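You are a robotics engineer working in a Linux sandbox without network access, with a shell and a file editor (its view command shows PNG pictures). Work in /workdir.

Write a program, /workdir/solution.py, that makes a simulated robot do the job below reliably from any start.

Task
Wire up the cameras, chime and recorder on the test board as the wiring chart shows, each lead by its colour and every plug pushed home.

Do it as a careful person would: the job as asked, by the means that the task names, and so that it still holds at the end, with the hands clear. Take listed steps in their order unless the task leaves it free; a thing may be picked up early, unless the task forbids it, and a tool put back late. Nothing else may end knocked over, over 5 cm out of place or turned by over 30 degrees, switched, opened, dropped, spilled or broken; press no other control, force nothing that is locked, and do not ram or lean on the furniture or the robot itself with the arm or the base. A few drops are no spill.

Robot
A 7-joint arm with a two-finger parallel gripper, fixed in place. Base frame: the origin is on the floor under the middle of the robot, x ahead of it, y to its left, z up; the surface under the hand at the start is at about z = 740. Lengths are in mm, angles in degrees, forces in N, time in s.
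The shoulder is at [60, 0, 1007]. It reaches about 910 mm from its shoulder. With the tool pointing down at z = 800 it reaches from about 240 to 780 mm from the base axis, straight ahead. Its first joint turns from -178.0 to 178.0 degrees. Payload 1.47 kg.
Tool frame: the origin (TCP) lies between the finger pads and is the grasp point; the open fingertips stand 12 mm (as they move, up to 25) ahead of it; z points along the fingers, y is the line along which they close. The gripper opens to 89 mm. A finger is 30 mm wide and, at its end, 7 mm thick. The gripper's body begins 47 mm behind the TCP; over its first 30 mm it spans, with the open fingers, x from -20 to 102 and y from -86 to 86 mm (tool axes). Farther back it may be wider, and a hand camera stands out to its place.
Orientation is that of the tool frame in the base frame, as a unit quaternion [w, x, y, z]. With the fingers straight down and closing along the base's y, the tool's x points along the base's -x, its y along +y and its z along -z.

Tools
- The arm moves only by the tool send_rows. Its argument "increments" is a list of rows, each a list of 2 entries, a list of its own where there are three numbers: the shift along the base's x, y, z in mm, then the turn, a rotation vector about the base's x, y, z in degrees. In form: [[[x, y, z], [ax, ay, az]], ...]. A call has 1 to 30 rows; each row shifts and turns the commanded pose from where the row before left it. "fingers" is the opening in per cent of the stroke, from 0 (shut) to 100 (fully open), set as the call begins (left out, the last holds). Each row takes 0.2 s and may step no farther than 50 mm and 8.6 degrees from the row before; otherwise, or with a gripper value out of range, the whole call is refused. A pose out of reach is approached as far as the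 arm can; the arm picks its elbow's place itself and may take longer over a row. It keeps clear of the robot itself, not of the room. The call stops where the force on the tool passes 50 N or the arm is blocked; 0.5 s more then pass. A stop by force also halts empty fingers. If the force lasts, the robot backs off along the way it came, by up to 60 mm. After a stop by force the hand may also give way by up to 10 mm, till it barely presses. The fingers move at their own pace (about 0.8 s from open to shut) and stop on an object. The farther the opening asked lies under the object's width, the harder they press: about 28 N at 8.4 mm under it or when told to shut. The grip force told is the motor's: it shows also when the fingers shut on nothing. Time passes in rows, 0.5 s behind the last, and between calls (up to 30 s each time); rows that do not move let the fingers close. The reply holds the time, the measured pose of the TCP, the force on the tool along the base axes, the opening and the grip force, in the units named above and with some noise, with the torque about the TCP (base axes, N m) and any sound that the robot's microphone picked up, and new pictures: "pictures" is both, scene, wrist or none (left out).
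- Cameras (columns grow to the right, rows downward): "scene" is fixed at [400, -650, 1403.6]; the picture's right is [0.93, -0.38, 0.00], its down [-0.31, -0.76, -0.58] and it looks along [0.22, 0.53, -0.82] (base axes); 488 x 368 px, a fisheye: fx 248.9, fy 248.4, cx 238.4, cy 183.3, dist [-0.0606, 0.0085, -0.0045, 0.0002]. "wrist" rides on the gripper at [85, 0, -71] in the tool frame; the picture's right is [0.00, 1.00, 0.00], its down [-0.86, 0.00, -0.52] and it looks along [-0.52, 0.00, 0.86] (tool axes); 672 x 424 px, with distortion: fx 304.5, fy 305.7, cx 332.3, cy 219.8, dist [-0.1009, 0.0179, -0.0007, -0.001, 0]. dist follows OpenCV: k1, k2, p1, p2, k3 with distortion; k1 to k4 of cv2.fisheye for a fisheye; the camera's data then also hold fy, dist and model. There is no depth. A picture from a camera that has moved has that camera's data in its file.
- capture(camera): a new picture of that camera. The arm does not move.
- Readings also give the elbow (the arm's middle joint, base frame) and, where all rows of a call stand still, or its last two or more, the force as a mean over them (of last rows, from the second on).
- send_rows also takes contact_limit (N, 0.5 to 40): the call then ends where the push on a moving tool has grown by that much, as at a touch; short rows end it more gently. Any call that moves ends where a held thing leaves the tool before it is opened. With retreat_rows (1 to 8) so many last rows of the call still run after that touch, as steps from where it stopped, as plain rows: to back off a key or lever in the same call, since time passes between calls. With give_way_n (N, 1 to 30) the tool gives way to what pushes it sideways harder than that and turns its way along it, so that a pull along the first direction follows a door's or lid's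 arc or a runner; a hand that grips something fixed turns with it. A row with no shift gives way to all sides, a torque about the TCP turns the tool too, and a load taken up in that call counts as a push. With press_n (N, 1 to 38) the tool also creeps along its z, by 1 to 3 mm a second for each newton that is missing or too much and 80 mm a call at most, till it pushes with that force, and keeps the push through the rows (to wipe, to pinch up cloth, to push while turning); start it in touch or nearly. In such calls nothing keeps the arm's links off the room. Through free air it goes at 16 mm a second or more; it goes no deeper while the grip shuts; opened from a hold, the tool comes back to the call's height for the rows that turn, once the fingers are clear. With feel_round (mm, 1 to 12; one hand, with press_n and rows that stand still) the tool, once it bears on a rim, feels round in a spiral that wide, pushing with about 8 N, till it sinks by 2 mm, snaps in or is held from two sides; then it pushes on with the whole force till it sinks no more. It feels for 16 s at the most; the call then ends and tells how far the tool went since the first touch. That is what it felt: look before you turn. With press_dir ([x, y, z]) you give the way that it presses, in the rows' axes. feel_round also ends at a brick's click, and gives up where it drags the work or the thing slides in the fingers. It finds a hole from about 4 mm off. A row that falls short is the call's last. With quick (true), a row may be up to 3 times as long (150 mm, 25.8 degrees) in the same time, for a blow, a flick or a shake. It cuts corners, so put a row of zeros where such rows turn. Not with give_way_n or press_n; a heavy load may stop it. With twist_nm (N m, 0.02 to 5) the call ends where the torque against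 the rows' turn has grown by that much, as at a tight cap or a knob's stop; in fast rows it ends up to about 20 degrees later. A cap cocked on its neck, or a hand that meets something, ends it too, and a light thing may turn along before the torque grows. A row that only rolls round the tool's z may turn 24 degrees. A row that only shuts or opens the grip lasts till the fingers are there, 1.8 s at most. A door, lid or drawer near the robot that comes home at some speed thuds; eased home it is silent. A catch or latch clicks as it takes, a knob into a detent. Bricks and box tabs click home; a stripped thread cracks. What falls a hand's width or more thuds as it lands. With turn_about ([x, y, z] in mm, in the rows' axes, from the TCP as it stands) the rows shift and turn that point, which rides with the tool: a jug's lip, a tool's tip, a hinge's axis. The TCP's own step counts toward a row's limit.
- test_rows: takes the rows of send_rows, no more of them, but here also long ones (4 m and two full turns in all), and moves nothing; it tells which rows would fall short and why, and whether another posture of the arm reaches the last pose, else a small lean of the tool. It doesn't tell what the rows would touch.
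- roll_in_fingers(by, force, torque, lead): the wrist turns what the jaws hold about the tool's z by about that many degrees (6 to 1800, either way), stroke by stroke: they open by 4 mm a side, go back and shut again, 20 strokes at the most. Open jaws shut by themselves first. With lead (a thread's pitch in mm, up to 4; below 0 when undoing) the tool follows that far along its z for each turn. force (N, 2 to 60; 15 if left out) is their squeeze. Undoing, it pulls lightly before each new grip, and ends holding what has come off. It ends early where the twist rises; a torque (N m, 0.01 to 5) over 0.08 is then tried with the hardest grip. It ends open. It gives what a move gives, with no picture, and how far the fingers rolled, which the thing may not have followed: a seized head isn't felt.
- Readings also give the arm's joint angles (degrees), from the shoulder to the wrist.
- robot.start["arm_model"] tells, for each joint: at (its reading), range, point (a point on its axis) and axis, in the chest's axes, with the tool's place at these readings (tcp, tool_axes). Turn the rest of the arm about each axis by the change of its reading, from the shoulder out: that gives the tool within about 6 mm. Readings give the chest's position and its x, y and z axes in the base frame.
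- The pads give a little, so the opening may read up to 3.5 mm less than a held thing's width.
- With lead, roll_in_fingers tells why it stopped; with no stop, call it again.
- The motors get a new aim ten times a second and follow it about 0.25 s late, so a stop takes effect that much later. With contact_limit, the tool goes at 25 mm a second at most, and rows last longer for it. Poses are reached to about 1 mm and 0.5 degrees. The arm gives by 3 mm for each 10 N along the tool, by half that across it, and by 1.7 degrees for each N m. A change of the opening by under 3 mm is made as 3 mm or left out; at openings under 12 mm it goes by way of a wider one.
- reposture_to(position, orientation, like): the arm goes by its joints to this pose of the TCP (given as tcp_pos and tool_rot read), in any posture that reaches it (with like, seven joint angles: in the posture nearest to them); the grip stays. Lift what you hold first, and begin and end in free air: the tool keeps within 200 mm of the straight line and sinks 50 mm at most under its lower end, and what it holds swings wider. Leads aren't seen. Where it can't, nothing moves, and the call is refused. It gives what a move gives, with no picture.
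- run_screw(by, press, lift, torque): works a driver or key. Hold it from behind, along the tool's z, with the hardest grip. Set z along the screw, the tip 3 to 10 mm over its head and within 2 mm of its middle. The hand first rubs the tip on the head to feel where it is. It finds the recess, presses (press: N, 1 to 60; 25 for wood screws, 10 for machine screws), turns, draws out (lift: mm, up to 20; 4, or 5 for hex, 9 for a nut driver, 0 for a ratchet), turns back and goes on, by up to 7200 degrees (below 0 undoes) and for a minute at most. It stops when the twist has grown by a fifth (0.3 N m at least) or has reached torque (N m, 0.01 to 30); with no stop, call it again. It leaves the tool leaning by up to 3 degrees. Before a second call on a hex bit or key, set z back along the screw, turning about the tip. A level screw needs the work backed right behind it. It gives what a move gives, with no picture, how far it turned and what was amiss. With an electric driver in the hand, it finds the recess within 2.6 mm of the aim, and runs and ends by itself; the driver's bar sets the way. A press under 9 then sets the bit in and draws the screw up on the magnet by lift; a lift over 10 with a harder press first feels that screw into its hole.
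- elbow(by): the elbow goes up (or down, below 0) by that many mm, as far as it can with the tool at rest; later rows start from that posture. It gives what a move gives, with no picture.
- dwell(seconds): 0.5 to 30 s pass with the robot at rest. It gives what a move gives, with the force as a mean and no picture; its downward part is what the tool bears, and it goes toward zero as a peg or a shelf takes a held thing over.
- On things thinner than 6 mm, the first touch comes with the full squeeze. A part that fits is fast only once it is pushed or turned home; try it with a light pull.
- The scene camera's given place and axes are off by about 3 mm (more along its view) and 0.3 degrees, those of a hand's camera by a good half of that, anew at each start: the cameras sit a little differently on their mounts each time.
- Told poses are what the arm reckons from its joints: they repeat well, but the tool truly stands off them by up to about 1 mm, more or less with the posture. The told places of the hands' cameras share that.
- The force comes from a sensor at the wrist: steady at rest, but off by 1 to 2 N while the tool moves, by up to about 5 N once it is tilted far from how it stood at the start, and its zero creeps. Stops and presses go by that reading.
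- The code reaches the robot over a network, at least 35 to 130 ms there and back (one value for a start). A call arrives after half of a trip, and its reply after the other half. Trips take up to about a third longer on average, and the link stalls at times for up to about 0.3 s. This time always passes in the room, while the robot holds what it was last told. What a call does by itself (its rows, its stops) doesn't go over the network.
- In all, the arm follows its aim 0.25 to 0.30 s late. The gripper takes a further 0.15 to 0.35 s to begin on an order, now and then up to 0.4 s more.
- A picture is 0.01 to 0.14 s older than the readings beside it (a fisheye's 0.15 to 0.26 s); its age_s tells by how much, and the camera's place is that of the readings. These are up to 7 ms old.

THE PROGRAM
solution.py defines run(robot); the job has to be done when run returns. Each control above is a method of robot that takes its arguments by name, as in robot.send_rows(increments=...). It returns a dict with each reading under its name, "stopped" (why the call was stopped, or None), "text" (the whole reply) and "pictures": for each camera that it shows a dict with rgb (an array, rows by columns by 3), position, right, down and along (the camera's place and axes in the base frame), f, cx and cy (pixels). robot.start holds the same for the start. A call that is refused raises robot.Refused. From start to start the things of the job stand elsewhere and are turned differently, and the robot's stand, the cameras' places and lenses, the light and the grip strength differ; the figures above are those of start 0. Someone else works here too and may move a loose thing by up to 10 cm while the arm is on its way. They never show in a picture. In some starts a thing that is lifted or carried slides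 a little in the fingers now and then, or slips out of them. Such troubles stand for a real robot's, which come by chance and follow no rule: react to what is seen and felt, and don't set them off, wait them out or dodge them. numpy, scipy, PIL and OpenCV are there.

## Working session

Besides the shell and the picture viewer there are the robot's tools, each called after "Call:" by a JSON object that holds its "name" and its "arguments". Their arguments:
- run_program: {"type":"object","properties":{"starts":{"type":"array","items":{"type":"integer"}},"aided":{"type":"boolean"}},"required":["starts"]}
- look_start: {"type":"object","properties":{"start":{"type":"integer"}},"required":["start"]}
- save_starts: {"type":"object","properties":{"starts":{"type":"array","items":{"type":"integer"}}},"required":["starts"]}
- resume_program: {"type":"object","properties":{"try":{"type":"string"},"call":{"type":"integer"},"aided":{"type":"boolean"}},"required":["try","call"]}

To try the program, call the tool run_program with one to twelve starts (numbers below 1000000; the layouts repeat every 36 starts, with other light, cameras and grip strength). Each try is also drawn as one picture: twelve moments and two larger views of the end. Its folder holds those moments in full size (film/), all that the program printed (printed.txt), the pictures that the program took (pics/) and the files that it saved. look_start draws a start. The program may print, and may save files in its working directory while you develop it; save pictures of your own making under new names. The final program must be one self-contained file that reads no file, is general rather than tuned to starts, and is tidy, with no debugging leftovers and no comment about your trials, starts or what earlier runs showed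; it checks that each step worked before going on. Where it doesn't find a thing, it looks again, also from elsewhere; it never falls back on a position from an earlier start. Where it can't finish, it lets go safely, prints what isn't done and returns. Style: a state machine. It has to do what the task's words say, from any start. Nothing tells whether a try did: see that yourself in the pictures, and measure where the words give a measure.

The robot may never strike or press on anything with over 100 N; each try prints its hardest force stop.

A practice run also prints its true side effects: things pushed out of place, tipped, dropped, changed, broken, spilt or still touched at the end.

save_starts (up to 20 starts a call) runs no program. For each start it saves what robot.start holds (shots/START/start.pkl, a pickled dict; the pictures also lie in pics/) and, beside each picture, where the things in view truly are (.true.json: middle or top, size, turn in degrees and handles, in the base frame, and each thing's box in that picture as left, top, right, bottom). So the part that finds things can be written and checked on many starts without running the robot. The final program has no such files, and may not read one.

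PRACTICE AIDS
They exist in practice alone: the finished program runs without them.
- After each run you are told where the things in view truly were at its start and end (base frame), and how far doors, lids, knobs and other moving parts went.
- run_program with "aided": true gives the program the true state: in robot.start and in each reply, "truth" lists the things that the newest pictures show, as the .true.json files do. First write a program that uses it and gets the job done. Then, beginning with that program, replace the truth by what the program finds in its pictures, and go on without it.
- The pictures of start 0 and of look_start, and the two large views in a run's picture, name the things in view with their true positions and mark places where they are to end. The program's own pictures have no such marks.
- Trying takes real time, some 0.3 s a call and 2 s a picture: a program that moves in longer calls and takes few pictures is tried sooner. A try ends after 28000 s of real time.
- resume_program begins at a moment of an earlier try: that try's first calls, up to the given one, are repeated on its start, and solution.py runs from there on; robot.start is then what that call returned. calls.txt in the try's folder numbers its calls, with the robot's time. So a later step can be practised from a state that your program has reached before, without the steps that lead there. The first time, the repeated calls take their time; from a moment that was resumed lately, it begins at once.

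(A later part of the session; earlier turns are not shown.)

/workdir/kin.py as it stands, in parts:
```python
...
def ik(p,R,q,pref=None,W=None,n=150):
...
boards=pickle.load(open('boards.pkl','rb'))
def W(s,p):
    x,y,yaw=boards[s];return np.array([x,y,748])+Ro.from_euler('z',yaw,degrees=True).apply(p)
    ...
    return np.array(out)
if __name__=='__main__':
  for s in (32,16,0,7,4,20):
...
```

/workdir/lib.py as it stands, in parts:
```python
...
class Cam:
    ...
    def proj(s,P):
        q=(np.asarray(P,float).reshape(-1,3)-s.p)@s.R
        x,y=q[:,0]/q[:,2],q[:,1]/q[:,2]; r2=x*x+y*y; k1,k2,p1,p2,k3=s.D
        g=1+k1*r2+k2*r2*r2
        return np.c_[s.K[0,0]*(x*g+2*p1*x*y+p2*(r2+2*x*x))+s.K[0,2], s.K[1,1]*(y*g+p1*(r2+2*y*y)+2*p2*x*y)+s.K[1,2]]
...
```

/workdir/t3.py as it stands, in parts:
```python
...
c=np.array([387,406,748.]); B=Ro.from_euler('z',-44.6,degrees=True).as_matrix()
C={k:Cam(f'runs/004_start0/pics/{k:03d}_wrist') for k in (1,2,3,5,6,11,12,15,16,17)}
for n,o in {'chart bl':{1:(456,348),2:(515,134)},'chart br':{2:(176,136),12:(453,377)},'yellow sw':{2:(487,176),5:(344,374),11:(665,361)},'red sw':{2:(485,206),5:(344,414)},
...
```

Call:
{"name": "run_program", "arguments": {"starts": [0,36], "aided": true}}

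```text
start 0: the program ran to its end; ended at 106 s after 65 calls; force stops 0; side effects: wr blue lan cam a is still touched; picture: runs/009_start0/film.png
truly, at the start (base frame, mm): black lead middle [208.0, 534.0, 750.0]; white lead middle [152.0, 478.0, 750.0]; red lead middle [357.0, 330.0, 750.0]; red usb plug middle [290.0, 425.0, 752.0], turned 45.0 degrees; red round plug middle [262.0, 396.0, 753.0], turned 45.0 degrees; blue lead middle [563.0, 183.0, 751.0]; blue network plug middle [494.0, 279.0, 754.0], turned 45.0 degrees; blue network plug middle [466.0, 251.0, 754.0], turned 45.0 degrees; yellow lead middle [506.0, 126.0, 751.0]; yellow network plug middle [437.0, 222.0, 754.0], turned 45.0 degrees; yellow network plug middle [409.0, 194.0, 754.0], turned 45.0 degrees; test board middle [387.0, 406.0, 799.0], turned -45.0 degrees; light switch rocker middle [378.0, 802.0, 1193.0], turned to 7.0 degrees (shut -7.0, open 7.0)
truly, at the end (base frame, mm): black lead middle [215.0, 543.0, 750.0]; white lead middle [158.0, 487.0, 750.0]; red lead middle [362.0, 337.0, 750.0]; blue lead middle [584.0, 116.0, 757.0]; blue network plug middle [509.0, 220.0, 754.0], turned 27.0 degrees; yellow lead middle [501.0, 126.0, 751.0]; yellow network plug middle [442.0, 229.0, 754.0], turned 40.0 degrees; test board middle [395.0, 414.0, 799.0], turned -45.0 degrees; shipping box leaflet middle [611.0, 348.0, 533.0], turned -45.0 degrees
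truly, parts that move: light switch rocker turns from -7 (shut) to 7 (open) degrees: 7 at the start, 7 to 7 on the way, 7 at the end
pre t 84.1 F [321.48  41.96  35.85] x [-0.    0.98  0.21] tq [-0.04  0.02 -0.06] w 14.0 28.2 [] MF [ 2.8   5.79 -7.86]
enter t 85.4 F [322.    42.17  36.2 ] x [-0.    0.98  0.2 ] tq [-0.03  0.06  0.  ] w 14.0 28.1 ['stopped in row 4: the force on the tool changed by as much a'] MF [0. 0. 0.]
push t 88.7 F [323.19  55.82  35.93] x [0.   0.98 0.2 ] tq [-0.04 -0.05  0.  ] w 14.0 27.5 ['the tool went since the first touch: [9.6, 8.0, -0.2]', 'stopped in row 3: it sank and bears again, or is held from t'] MF [ -1.55 -10.91  -0.22]
after t 89.7 F [323.2   55.87  35.84] x [0.   0.98 0.21] tq [ 0.04 -0.04 -0.01] w 14.0 28.2 [] MF [-0.64 -2.09 -0.89]
    blue network plug [217.49 -43.95   6.  ] {'size': [14.0, 12.0, 45.0], 'yaw': 28.0, 'tilt': 90, 'foot_top_z': [748.0, 760.0]}
pull t 91.2 F [322.9   54.67  35.57] x [0.01 0.98 0.21] tq [ 0.13  0.03 -0.05] w 14.0 27.7 [] MF [ 2.22  7.27 -3.54]
pull t 92.6 F [322.11  49.74  35.67] x [0.   0.98 0.21] tq [ 0.09 -0.02 -0.05] w 14.0 27.9 [] MF [ 1.54  7.01 -3.94]
=== V 6
pre t 93.9 F [323.22  36.67  35.43] x [0.   0.98 0.2 ] tq [0.13 0.06 0.07] w 14.0 28.2 ['heard: pop'] MF [-1.66 -0.57 -0.31]
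enter t 95.1 F [323.21  37.09  35.32] x [-0.    0.98  0.2 ] tq [0.05 0.06 0.08] w 14.0 28.3 ['stopped in row 3: the force on the tool changed by as much a'] MF [0. 0. 0.]
step t 96.3 F [323.17  37.15  35.2 ] x [-0.    0.98  0.2 ] tq [0.08 0.09 0.12] w 14.0 28.0 [] MF [-3.54 -5.04  1.64]
step t 97.6 F [323.28  37.05  35.48] x [0.   0.98 0.19] tq [-0.02  0.05  0.08] w 14.0 27.8 [] MF [-3.57 -8.46  1.92]
step t 98.8 F [322.69  40.71  36.09] x [0.   0.98 0.2 ] tq [0.05 0.04 0.08] w 14.0 27.7 [] MF [-2.61 -6.37  1.53]
step t 100.1 F [322.67  41.33  36.19] x [0.   0.98 0.2 ] tq [-0.04  0.02  0.07] w 14.0 28.0 [] MF [-2.32 -7.22  1.47]
step t 101.3 F [322.82  43.59  36.39] x [0.   0.98 0.2 ] tq [0.   0.01 0.06] w 14.0 27.8 [] MF [-2.03 -7.07  0.74]
step t 102.6 F [322.79  44.07  36.37] x [0.   0.98 0.19] tq [-0.06  0.03  0.06] w 14.0 28.0 [] MF [-2.53 -9.54  1.61]
step t 103.8 F [322.74  46.11  36.47] x [0.   0.98 0.19] tq [-0.03  0.09  0.06] w 14.0 28.1 [] MF [-1.3  -9.61  1.78]
step t 105.1 F [323.06  47.46  36.25] x [0.   0.98 0.19] tq [-0.08  0.06  0.06] w 14.0 27.6 [] MF [-1.2  -9.35  0.99]
after t 106.2 F [323.06  47.46  36.25] x [0.   0.98 0.19] tq [-0.06  0.02  0.05] w 14.0 27.7 [] MF [-1.22 -9.24  1.  ]
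    blue network plug [217.47 -46.77   6.  ] {'size': [14.0, 12.0, 45.0], 'yaw': 27.0, 'tilt': 90, 'foot_top_z': [748.0, 760.0]}

start 36: the program ran to its end; ended at 101 s after 64 calls; force stops 0; side effects: wr blue lan cam a is still touched; picture: runs/009_start36/film.png
truly, at the start (base frame, mm): black lead middle [208.0, 534.0, 750.0]; black usb plug middle [141.0, 629.0, 752.0], turned 45.0 degrees; black small usb plug middle [113.0, 600.0, 752.0], turned 45.0 degrees; white lead middle [152.0, 478.0, 750.0]; white usb plug middle [84.0, 572.0, 752.0], turned 45.0 degrees; white small usb plug middle [56.0, 544.0, 752.0], turned 45.0 degrees; red lead middle [357.0, 330.0, 750.0]; red usb plug middle [290.0, 425.0, 752.0], turned 45.0 degrees; red round plug middle [262.0, 396.0, 753.0], turned 45.0 degrees; blue lead middle [563.0, 183.0, 751.0]; blue network plug middle [494.0, 279.0, 754.0], turned 45.0 degrees; blue network plug middle [466.0, 251.0, 754.0], turned 45.0 degrees; yellow lead middle [506.0, 126.0, 751.0]; yellow network plug middle [437.0, 222.0, 754.0], turned 45.0 degrees; yellow network plug middle [409.0, 194.0, 754.0], turned 45.0 degrees; test board middle [387.0, 406.0, 799.0], turned -45.0 degrees
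truly, at the end (base frame, mm): black lead middle [215.0, 544.0, 750.0]; black usb plug middle [148.0, 638.0, 752.0], turned 46.0 degrees; black small usb plug middle [120.0, 610.0, 752.0], turned 45.0 degrees; white lead middle [158.0, 488.0, 750.0]; white usb plug middle [91.0, 582.0, 752.0], turned 46.0 degrees; white small usb plug middle [63.0, 554.0, 752.0], turned 45.0 degrees; red lead middle [362.0, 338.0, 750.0]; red usb plug middle [296.0, 434.0, 752.0], turned 45.0 degrees; red round plug middle [267.0, 405.0, 754.0], turned 44.0 degrees; blue lead middle [587.0, 116.0, 757.0]; blue network plug middle [511.0, 220.0, 754.0], turned 27.0 degrees; yellow lead middle [503.0, 127.0, 751.0]; yellow network plug middle [442.0, 230.0, 754.0], turned 41.0 degrees; yellow network plug middle [413.0, 204.0, 754.0], turned 40.0 degrees; test board middle [395.0, 414.0, 799.0], turned -45.0 degrees
. 0. 0.]
push t 84.5 F [323.15  55.88  35.64] x [0.01 0.98 0.21] tq [-0.08  0.    0.05] w 13.9 28.0 ['the tool went since the first touch: [10.4, 9.9, -0.3]', 'stopped in row 3: it sank and bears again, or is held from t'] MF [ -2.62 -10.76  -0.12]
after t 85.5 F [323.15  55.88  35.54] x [0.01 0.98 0.21] tq [-0.08 -0.01  0.04] w 13.9 28.3 [] MF [-1.52 -2.26 -1.49]
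    blue network plug [322.89  62.8   38.  ] {'size': [14.0, 12.0, 45.0], 'yaw': -45.0, 'tilt': 90, 'foot_top_z': [780.0, 792.0]}
    blue network plug [218.91 -42.54   6.  ] {'size': [14.0, 12.0, 45.0], 'yaw': 29.0, 'tilt': 90, 'foot_top_z': [748.0, 760.0]}
pull t 86.8 F [323.06  55.71  35.4 ] x [0.01 0.98 0.22] tq [ 0.03 -0.03 -0.03] w 13.9 28.0 [] MF [ 0.77  7.57 -5.22]
pull t 88.2 F [322.53  50.83  35.4 ] x [0.01 0.98 0.22] tq [-0.   -0.03 -0.02] w 13.9 27.8 [] MF [ 0.48  7.51 -5.12]
=== V 6
pre t 89.6 F [322.85  36.36  35.81] x [-0.    0.98  0.2 ] tq [-0.04  0.03  0.07] w 13.9 27.8 ['heard: pop'] MF [-2.04  1.23 -1.92]
enter t 90.7 F [322.89  36.91  35.89] x [-0.    0.98  0.2 ] tq [-0.04  0.02  0.07] w 13.9 27.6 ['stopped in row 3: the force on the tool changed by as much a'] MF [0. 0. 0.]
step t 91.8 F [322.85  36.82  35.88] x [-0.    0.98  0.19] tq [-0.05  0.05  0.11] w 13.9 28.0 [] MF [-3.83 -4.56  1.34]
step t 93.0 F [322.76  37.83  35.97] x [-0.    0.98  0.19] tq [-0.09  0.06  0.13] w 13.9 28.0 [] MF [-4.32 -6.67  2.39]
step t 94.2 F [322.9   39.86  36.06] x [-0.    0.98  0.19] tq [-0.09  0.04  0.08] w 13.9 28.0 [] MF [-2.78 -4.24 -0.03]
step t 95.4 F [322.68  40.74  36.15] x [-0.    0.98  0.19] tq [-0.15  0.04  0.08] w 13.9 28.3 [] MF [-2.67 -7.22  0.9 ]
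step t 96.5 F [322.77  41.54  36.23] x [0.   0.98 0.18] tq [-0.19  0.02  0.06] w 13.9 27.9 [] MF [-2.68 -9.34  1.45]
step t 97.7 F [322.67  43.25  36.16] x [0.   0.98 0.19] tq [-0.18  0.01  0.06] w 13.9 27.6 [] MF [-1.75 -9.    0.94]
step t 98.9 F [322.94  45.    36.16] x [0.   0.98 0.19] tq [-0.16 -0.02  0.03] w 13.9 27.9 [] MF [-1.61 -9.39  1.33]
step t 100.0 F [323.06  48.22  35.86] x [0.01 0.98 0.19] tq [-0.14  0.    0.  ] w 13.9 27.8 [] MF [-0.25 -6.97  0.78]
after t 101.0 F [323.06  48.22  35.86] x [0.01 0.98 0.19] tq [-0.16  0.02  0.  ] w 13.9 27.8 [] MF [-0.32 -6.95  0.76]
    blue network plug [322.84  55.73  38.  ] {'size': [14.0, 12.0, 45.0], 'yaw': -45.0, 'tilt': 89, 'foot_top_z': [780.0, 792.0]}
    blue network plug [218.89 -45.37   6.  ] {'size': [14.0, 12.0, 45.0], 'yaw': 27.0, 'tilt': 90, 'foot_top_z': [748.0, 760.0]}
```

```bash
cd /workdir; ls -l --time-style=full-iso runs/009_start{0,36}/solution.py | awk '{print $7,$9}'; cat > pl.sh <<'E'
sed -E 's/ tq \[[^]]*\]//; s/ +/ /g; s/ w [0-9.]+ [0-9.]+//; s/ \[\] / /; s/the tool went since the first touch://; s/stopped in row [0-9]+: //; s/.size.: [^]]*\], //; s/, .(foot|box).*//; s/the force on the tool changed by as much a?/LIM/; s/it sank and bears.*from t/sank/; s/MF \[0. 0. 0.\]//' $1
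E
for s in 0 36; do sh pl.sh runs/009_start$s/printed.txt | grep -E "^(=|brace|pre|enter|push|after|pull|grip)" | cut -c1-130 | head -$((s==0?40:38)); done
```

```text
05:25:26.303451493 runs/009_start0/solution.py
05:25:27.006621453 runs/009_start36/solution.py
brace t 9.4 F [-49.98 58.8 16.76] x [0. 0.98 0.19] ['LIM'] 
brace t 16.9 F [324.16 57.68 17.08] x [0. 0.98 0.19] ['LIM'] 
brace t 24.6 F [-204.17 61.37 17.49] x [-0. 0.98 0.2 ] ['LIM'] 
grip t 34.1 F [171.83 -5.38 4.05] x [-0.98 -0. 0.21] MF [-0.17 -0.14 0.05]
=== V 1
pre t 40.9 F [323.09 40.7 35.35] x [0. 0.98 0.21] MF [ 0.12 -0.45 -0.28]
enter t 42.1 F [322.9 44.3 35.65] x [0. 0.98 0.21] ['LIM'] 
push t 44.5 F [323.33 55.57 35.81] x [0. 0.98 0.2 ] ['heard: snap', 'LIM'] 
after t 45.5 F [323.33 55.57 35.81] x [0. 0.98 0.2 ] MF [-0.45 -2.02 -0.1 ]
pull t 47.0 F [323.38 55.26 35.47] x [-0. 0.98 0.21] MF [ 0.99 6.92 -3.45]
pull t 48.5 F [322.71 50.28 35.47] x [-0. 0.98 0.21] MF [ 1.03 7.18 -3.53]
=== V 2
pre t 49.7 F [323.82 36.6 36.02] x [0. 0.98 0.2 ] ['heard: pop'] MF [ 0.26 -0.62 -0.09]
enter t 51.2 F [323.49 42.33 36. ] x [0. 0.98 0.2 ] ['LIM'] 
push t 53.6 F [323.62 55.6 36.59] x [0. 0.98 0.18] ['heard: snap'] 
after t 54.7 F [323.6 55.55 36.58] x [0. 0.98 0.17] MF [ -6.1 -19.72 2.83]
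pull t 56.2 F [323.56 55.64 36.42] x [0. 0.98 0.18] MF [-3.6 -9.92 -1.23]
pull t 57.6 F [323.54 55.56 36.25] x [0. 0.98 0.19] MF [-2.34 0.55 -7.14]
pull t 59.1 F [323.36 52.94 36.18] x [-0. 0.98 0.19] MF [-0.81 6.02 -8.54]
pull t 60.5 F [323.3 47.1 36.27] x [-0. 0.98 0.19] MF [-1.2 5.53 -8.16]
=== V 3
pre t 61.8 F [323.62 40.04 35.84] x [0. 0.98 0.21] MF [-2.16 4.65 -8.17]
enter t 63.0 F [323.65 40.44 36.01] x [0. 0.98 0.2 ] ['LIM'] 
push t 65.3 F [324.77 55.66 36.23] x [0.01 0.98 0.18] 
after t 66.3 F [324.78 55.7 36.24] x [0.01 0.98 0.19] MF [ -1.49 -14.71 2.47]
pull t 67.8 F [324.72 55.74 36.07] x [0.01 0.98 0.19] MF [ 1.11 -5.1 -1.8 ]
pull t 69.2 F [324.51 55.36 35.91] x [0.01 0.98 0.2 ] MF [ 3.93 6.2 -5.99]
pull t 70.7 F [323.69 50.21 35.81] x [0.01 0.98 0.2 ] MF [ 3.19 5.85 -5.76]
=== V 4
pre t 72.0 F [322.12 40.51 35.85] x [0. 0.98 0.21] MF [ 2.31 5.83 -6.62]
enter t 73.3 F [322.57 41.29 35.93] x [0. 0.98 0.21] ['LIM'] 
push t 75.9 F [323.77 55.57 36.62] x [0.01 0.98 0.18] MF [ -2.25 -15.82 1.57]
after t 77.0 F [323.77 55.57 36.62] x [0.01 0.98 0.18] MF [ -4.39 -23.48 4.69]
pull t 78.5 F [324.02 55.54 36.56] x [0. 0.98 0.19] MF [ -1.54 -13.86 0.5 ]
pull t 79.9 F [323.91 55.46 36.4 ] x [0. 0.98 0.2 ] MF [ 1.88 -1.71 -4.27]
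pull t 81.4 F [323.43 54.03 36.02] x [-0. 0.98 0.2 ] MF [ 4.17 6.13 -8.34]
pull t 82.8 F [322.64 48.08 35.95] x [0. 0.98 0.21] MF [ 3.17 5.04 -7.78]
=== V 5
pre t 84.1 F [321.48 41.96 35.85] x [-0. 0.98 0.21] MF [ 2.8 5.79 -7.86]
enter t 85.4 F [322. 42.17 36.2 ] x [-0. 0.98 0.2 ] ['LIM'] 
brace t 8.5 F [-50.33 59.65 17.3 ] x [-0. 0.98 0.2 ] ['LIM'] 
brace t 15.5 F [323.49 57.69 17.81] x [0.01 0.98 0.2 ] ['LIM'] 
brace t 23.0 F [-203.99 61.65 18.4 ] x [0. 0.98 0.2 ] ['LIM'] 
grip t 33.8 F [172.03 -4.68 3.85] x [-0.98 0.01 0.21] MF [ 0.21 -0. 0.16]
=== V 1
pre t 40.3 F [323.59 40.1 35.15] x [-0. 0.98 0.21] MF [ 0.09 0.15 -0.17]
enter t 41.8 F [323.24 47.5 35.46] x [-0. 0.98 0.21] ['LIM'] 
push t 43.9 F [323.52 55.6 35.8 ] x [0. 0.98 0.2 ] ['heard: snap', 'LIM'] 
after t 44.9 F [323.57 55.59 35.73] x [0. 0.98 0.2 ] MF [-1.74 -2.65 0.97]
pull t 46.4 F [323.52 55.54 35.57] x [-0. 0.98 0.21] MF [ 0.86 7.04 -2.96]
pull t 47.7 F [323.12 47.2 35.64] x [-0. 0.98 0.21] MF [-0.26 2.58 -0.57]
=== V 2
pre t 48.9 F [324.12 39.62 35.63] x [0.01 0.98 0.2 ] ['heard: pop'] MF [-0.1 0.21 -0.28]
enter t 50.2 F [323.41 43.78 35.91] x [0.01 0.98 0.2 ] ['LIM'] 
push t 52.6 F [323.37 55.57 36.24] x [0.01 0.98 0.19] ['heard: snap', 'LIM'] 
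after t 53.6 F [323.41 55.55 36.23] x [0. 0.98 0.19] MF [-0.5 -1.22 -0.22]
pull t 55.0 F [323.08 55.12 36.17] x [0. 0.98 0.19] MF [ 1.63 7.87 -3.53]
pull t 56.3 F [322.55 50.81 36.17] x [0. 0.98 0.19] MF [ 1.36 8.09 -3.26]
pull t 57.7 F [322.79 43.1 36.25] x [0. 0.98 0.19] MF [-0.51 2.94 -1.28]
=== V 3
pre t 58.9 F [324.44 38.14 34.81] x [0. 0.98 0.2 ] ['heard: pop'] MF [ 0.14 -0.69 -0.29]
enter t 59.9 F [323.98 38.77 35.23] x [-0. 0.98 0.2 ] ['LIM'] 
push t 62.1 F [323.6 55.69 35.96] x [0. 0.98 0.19] ['heard: snap'] 
after t 63.1 F [323.6 55.69 35.96] x [0. 0.98 0.19] MF [ -3.02 -12.88 3.23]
pull t 64.5 F [323.66 55.78 35.79] x [0. 0.98 0.2 ] MF [ 0.45 -2.1 -3.3 ]
pull t 65.8 F [323.66 55.61 35.73] x [0. 0.98 0.2 ] MF [ 2.78 6.54 -7.48]
pull t 67.2 F [322.76 49.82 35.83] x [-0. 0.98 0.2 ] MF [ 1.95 5.91 -6.94]
=== V 4
pre t 68.4 F [321.35 41.15 35.65] x [0. 0.98 0.21] MF [ 0.35 6.23 -6.62]
enter t 69.7 F [321.93 42.07 35.62] x [0. 0.98 0.2 ] ['LIM'] 
push t 72.2 F [324.05 56.24 35.93] x [0.01 0.98 0.18] MF [ -5.58 -16.59 3.37]
after t 73.2 F [324.05 56.24 35.93] x [0.01 0.98 0.18] MF [ -6.32 -22.46 5.84]
pull t 74.6 F [324.04 56.17 35.77] x [0.01 0.98 0.19] MF [ -4.21 -13.05 1.6 ]
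pull t 76.0 F [323.76 55.95 35.81] x [0.01 0.98 0.2 ] MF [ 0.54 -0.98 -5.05]
pull t 77.3 F [323.52 54.44 35.54] x [0. 0.98 0.21] MF [ 2.26 6.22 -8.11]
pull t 78.7 F [323. 49.84 35.54] x [0. 0.98 0.21] MF [ 2.16 6.54 -8.11]
=== V 5
pre t 79.9 F [321.93 40.8 35.54] x [-0. 0.98 0.21] MF [ 0.17 5.68 -7.27]
```

```bash
cd /workdir
cat > t4.py <<'E'
import pickle,cv2,numpy as np
from lib import *
ims=[]
def toolproj(P):
    c=Cam('shots/0/pics/000_wrist')
    Rt=np.diag([-1,1,-1.]);return c.proj(np.array([353.6,400.2,1110.3])+np.array(P)@Rt.T)
for s in (0,3,5,10,17,22):
    im=cv2.imread(f'shots/{s}/pics/000_wrist.png');im=((im/255.)**0.5*255).astype(np.uint8)
    row=[]
    for sg,x0 in ((-1,160),(1,432)):
        k=5;cr=cv2.resize(im[260:350,x0:x0+72],None,fx=k,fy=k,interpolation=cv2.INTER_CUBIC)
        for p in toolproj([[15,sg*44.4,12],[-15,sg*44.4,12],[15,sg*51.4,12],[15,sg*44.4,-12],[-15,sg*44.4,-12]]):
            cv2.circle(cr,(int((p[0]-x0+.5)*k),int((p[1]-260+.5)*k)),2,(0,255,0),-1)
        row.append(cr)
    ims.append(np.hstack(row))
cv2.imwrite('tmp/a.png',np.vstack([np.hstack(ims[i:i+2]) for i in (0,2)]))
for s in range(6):
    d=pickle.load(open(f'shots/{s}/start.pkl','rb'));p=d['pictures']['wrist'];q=d['tool_rot'];R=Ro.from_quat([q[1],q[2],q[3],q[0]]).as_matrix()
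    print(R.T@(p['position']-d['tcp_pos']),R.T@p['along'],p['f'],p['fy'],p['cx'],p['cy'],p['dist'],d['gripper_width'])
E
python3 t4.py
cat > t5.py <<'E'
from kin import *
def ori2(yaw,head,tilt):
    h,t=np.radians([head+yaw,tilt]);d=np.array([np.cos(h),np.sin(h),0]);up=np.array([0,0,1.])
    z=np.sin(t)*d-np.cos(t)*up;x=np.cos(t)*d+np.sin(t)*up
    return np.c_[x,np.cross(z,x),z]
for tilt in (8,12):
  res={}
  for s in boards:
    for nm,u,v,z,h in (('peep',-308,62,38,90),('bul',323,62,38,90),('C',-30,40,38,90),('pickL',-328,0,4,180),('pickRed',-80,-84,4,180),('pickY',170,-124,4,180),('pickB',260,-30,4,180)):
        R=ori2(boards[s][2],h,tilt);p=W(s,[u,v,z])-R[:,2]*25
        az=np.degrees(np.arctan2(p[1],p[0]-60));pref=np.array([az,30,0,100,0,40,az-boards[s][2]-h])
        q,e=ik(p,R,pref,pref,np.array([0,0,1,0,1,0,0.]),n=40)
        res.setdefault(nm,[]).append((q[3],q[5],q[4],e,s))
  for nm,r in res.items():
    r=np.array(r);print(tilt,nm,'j4 min',r[r[:,0].argsort()[:3]][:,[0,4]].ravel(),'j6 min',r[:,1].min().round(),'j5',r[:,2].min().round(),r[:,2].max().round(),'err',r[:,3].max().round(1))
E
python3 t5.py
```

```text
[ 84.9  -0.3 -70.5] [-5.178e-01 -3.000e-04  8.555e-01] 304.5 305.7 332.3 219.8 [-0.1009  0.0179 -0.0007 -0.001   0.    ] 88.8
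[ 84.7  -0.1 -70.1] [-5.167e-01 -6.000e-04  8.561e-01] 304.5 305.7 332.3 219.8 [-0.1009  0.0179 -0.0007 -0.001   0.    ] 88.8
[ 85.5   0.1 -70.4] [-5.163e-01  4.000e-04  8.565e-01] 304.5 305.7 332.3 219.8 [-0.1009  0.0179 -0.0007 -0.001   0.    ] 88.8
[ 84.9  -0.4 -70.6] [-5.179e-01 -8.000e-04  8.554e-01] 304.5 305.7 332.3 219.8 [-0.1009  0.0179 -0.0007 -0.001   0.    ] 88.8
[ 84.94011938  -0.41036987 -70.22974951] [-5.17314223e-01  5.45482964e-04  8.55768740e-01] 304.5 305.7 332.3 219.8 [-0.1009  0.0179 -0.0007 -0.001   0.    ] 88.8
[ 84.8988302   -0.66979883 -70.6       ] [-5.17299965e-01  5.34599965e-04  8.55700000e-01] 304.5 305.7 332.3 219.8 [-0.1009  0.0179 -0.0007 -0.001   0.    ] 88.8
8 peep j4 min [20.  2. 20. 13. 20. 22.] j6 min 36.0 j5 -4.0 -1.0 err 23.4
8 bul j4 min [20.  4. 20. 26. 23. 34.] j6 min 36.0 j5 1.0 4.0 err 19.6
8 C j4 min [87.  2. 88. 22. 88. 16.] j6 min 27.0 j5 -3.0 1.0 err 0.0
8 pickL j4 min [39. 16. 41.  2. 47. 32.] j6 min 33.0 j5 3.0 8.0 err 0.0
8 pickRed j4 min [111.   2. 112.  16. 112.  22.] j6 min 25.0 j5 8.0 18.0 err 0.0
8 pickY j4 min [107.   4. 111.  26. 112.  34.] j6 min 30.0 j5 6.0 15.0 err 0.0
8 pickB j4 min [63.  4. 72. 26. 73. 34.] j6 min 39.0 j5 4.0 9.0 err 0.0
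12 peep j4 min [19. 32. 20.  2. 20. 16.] j6 min 30.0 j5 -7.0 -2.0 err 9.8
12 bul j4 min [20.  4. 46. 26. 49. 34.] j6 min 30.0 j5 2.0 7.0 err 6.1
12 C j4 min [93.  2. 93. 22. 94. 16.] j6 min 20.0 j5 -5.0 2.0 err 0.0
12 pickL j4 min [48. 16. 50.  2. 55. 32.] j6 min 30.0 j5 6.0 13.0 err 0.0
12 pickRed j4 min [112.   2. 113.  22. 113.  16.] j6 min 25.0 j5 12.0 26.0 err 0.0
12 pickY j4 min [104.   4. 109.  26. 110.  34.] j6 min 33.0 j5 9.0 20.0 err 0.0
12 pickB j4 min [57.  4. 67. 26. 69. 34.] j6 min 42.0 j5 6.0 12.0 err 0.0
```

View /workdir/tmp/a.png

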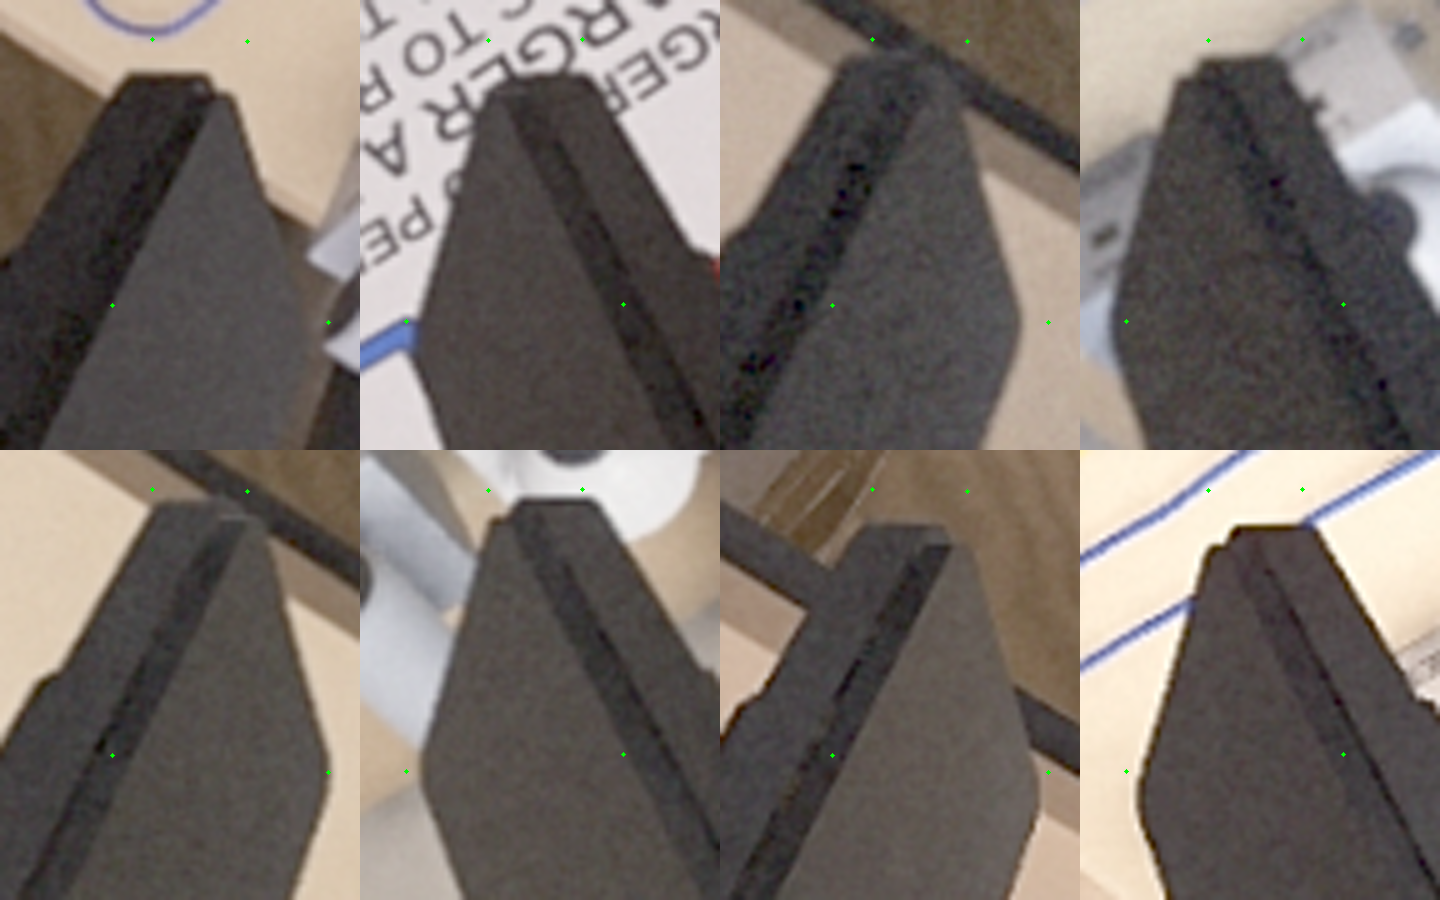

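```bash
cd /workdir
cat > t6.py <<'E'
from lib import *
import glob
from scipy.optimize import least_squares
from scipy.ndimage import map_coordinates,gaussian_filter
np.set_printoptions(precision=2,suppress=True,linewidth=200)
U=np.array([-308.6,-204.1,-104.4,-67.2,-30.3,50.7,98.5,142.5,236,322.7])
HOLE=[(9.5,4),(9.5,4),(13,5.6),(13,5.6),(13,5.6),(6.5,6.5),(12.6,9),(12.6,9),(12.6,9),(12.6,9)]
def sock(cam,P,B,hole,res=.25,srch=5):
    w,h=hole;a,b=w/2+2.5,h/2+2.5
    A,Z=np.meshgrid(np.arange(-a-srch,a+srch+.01,res),np.arange(-b-srch,b+srch+.01,res))
    Q=P+A[...,None]*B[:,0]+Z[...,None]*B[:,2]
    q=(P-cam.p)@cam.R
    if q[2]<30 or np.hypot(q[0],q[1])/q[2]>1.5: return
    ray=(P-cam.p)/np.linalg.norm(P-cam.p)
    if ray@B[:,1]<0.3: return
    m=cam.proj(Q).reshape(A.shape+(2,)).astype(np.float32)
    if m.min()<0 or m[...,0].max()>671 or m[...,1].max()>423: return
    g=cv2.remap(cv2.cvtColor(cam.im,6).astype(np.float32),m,None,cv2.INTER_CUBIC)
    n=int(srch/res);A0,Z0=A[n:-n,n:-n],Z[n:-n,n:-n]
    d=np.maximum(abs(A0)-w/2,abs(Z0)-h/2) if w!=h else np.hypot(A0,Z0)-w/2
    T=np.tanh(d/.6).astype(np.float32)
    s=cv2.matchTemplate(g,T,cv2.TM_CCOEFF_NORMED);_,mx,_,(x,y)=cv2.minMaxLoc(s)
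    if not(0<x<2*n and 0<y<2*n) or mx<.85: return
    sub=lambda l,c,r:(l-r)/(2*(l-2*c+r))
    return cam.proj(P+((x+sub(*s[y,x-1:x+2]))*res-srch)*B[:,0]+((y+sub(*s[y-1:y+2,x]))*res-srch)*B[:,2])[0],mx
if __name__=='__main__':
  c=np.array([387,406,748.])
  sets=[([f'runs/004_start0/pics/{k:03d}_wrist' for k in (1,2,3,5,6,11,12,15,16,17)]+[f'runs/005_start0/pics/{k:03d}_wrist' for k in (15,17,18,20,21,27)]+[f'runs/006_start0/pics/{k:03d}_wrist' for k in (2,4,12)],-44.6,61),
     ([f[:-4] for f in sorted(glob.glob('runs/008_start0/pics/*wrist.png'))[1:55]],-45.3,71.5)]
  obs=[]
  for gi,(fs,yaw,v) in enumerate(sets):
    B=Ro.from_euler('z',yaw,degrees=True).as_matrix()
    for f in fs:
        cam=Cam(f)
        for i in range(10):
            r=sock(cam,c+B@[U[i],v,38.5],B,HOLE[i])
            if r: obs.append((gi,f,cam,i,r[0],r[1]))
  print(len(obs),np.bincount([o[3] for o in obs]),np.bincount([o[0] for o in obs]))
  fl=sorted({o[1] for o in obs})
  def res(x):
    d,r,u,v,z,pose,e=x[:3],x[3:6],x[6:16],x[16:26],x[26:36],x[36:39],x[39:].reshape(-1,3)
    out=[]
    for gi,f,cam,i,px,s in obs:
        B=Ro.from_euler('z',-44.6+gi*pose[2],degrees=True).as_matrix()
        P=c+B@[u[i]+gi*pose[0],v[i]+gi*pose[1],z[i]]
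        p0,R0=cam.p,cam.R;cam.p=p0+R0@d+e[fl.index(f)];cam.R=R0@Ro.from_rotvec(np.radians(r)).as_matrix()
        out.append((cam.proj(P)[0]-px)/.25);cam.p,cam.R=p0,R0
    return np.r_[np.ravel(out),d/1.5,r/.2,e.ravel()/.35]
  x=np.r_[np.zeros(6),U,[61]*10,[38]*10,0,11,-.7,np.zeros(3*len(fl))]
  o=least_squares(res,x,loss='soft_l1',max_nfev=15);x=o.x
  print('d',x[:3],'r',x[3:6]);print(x[6:16],x[16:26],x[26:36],x[36:39],sep='\n');print(np.median(abs(o.fun[:2*len(obs)]))*.25,x[39:].reshape(-1,3).std(0))
  print(np.sqrt(np.diag(np.linalg.inv(o.jac.T@o.jac)))[:8])
E
python3 t6.py
cat > t7.py <<'E'
import cv2,numpy as np,glob,sys
from scipy.ndimage import map_coordinates
np.set_printoptions(precision=2,suppress=True,linewidth=200)
ref=cv2.imread('runs/004_start0/pics/015_wrist.png')
for f in ['runs/004_start0/pics/016_wrist.png','runs/004_start0/pics/017_wrist.png','runs/004_start0/pics/012_wrist.png','shots/0/pics/000_wrist.png','runs/005_start0/pics/015_wrist.png']:
    g=cv2.cvtColor(cv2.imread(f),6)
    print(f,g[270:281,193],g[290,170:182],g[290,208:220])
E
python3 t7.py
```

```text
129 [14 21 20 22 17 10 10  9  3  3] [71 58]
d [ 0.77 -1.09  0.31] r [-0.03 -0.19  0.05]
[-308.77 -203.81 -103.82  -66.84  -29.92   51.03   99.04  143.05  234.99  323.13]
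[61.92 61.6  61.32 61.23 61.11 60.88 60.83 60.7  61.5  60.53]
[38.05 38.06 38.12 38.1  38.07 38.1  38.1  38.1  37.29 37.99]
[-1.41 10.81 -0.87]
0.03398104832018589 [0.15 0.15 0.14]
[0.14 0.19 0.26 0.04 0.02 0.03 0.19 0.16]
runs/004_start0/pics/016_wrist.png [59 58 62 58 36 24 24 21 23 21 21] [107 106 105 104  90  53  24  21  21  20  23  24] [11 12 21 48 56 53 52 54 56 52 55 55]
runs/004_start0/pics/017_wrist.png [ 5  4  3  8 18 17 16 16 16 16 18] [62 63 56 23 10 18 20 18 17 18 18 18] [ 9 10 10  7  8  9  6  5  5  7  5  9]
runs/004_start0/pics/012_wrist.png [87 87 87 79 41 13 10 11 11 10 12] [86 84 87 90 81 44 13  5 10 11  9 10] [17 15 39 89 93 93 92 94 94 92 92 92]
shots/0/pics/000_wrist.png [151 151 154 144  69  12   8  11   8   9  10] [25 28 26 28 28 17  9  7  4  7  7  8] [ 24  20  68 151 154 150 148 145 144 145 147 146]
runs/005_start0/pics/015_wrist.png [161 171 215 213 121  42  30  37  38  37  36] [170 171 173 175 155  91  40  33  33  35  34  37] [ 29  31 108 217 220 210 190 157 140 145 144 148]
```

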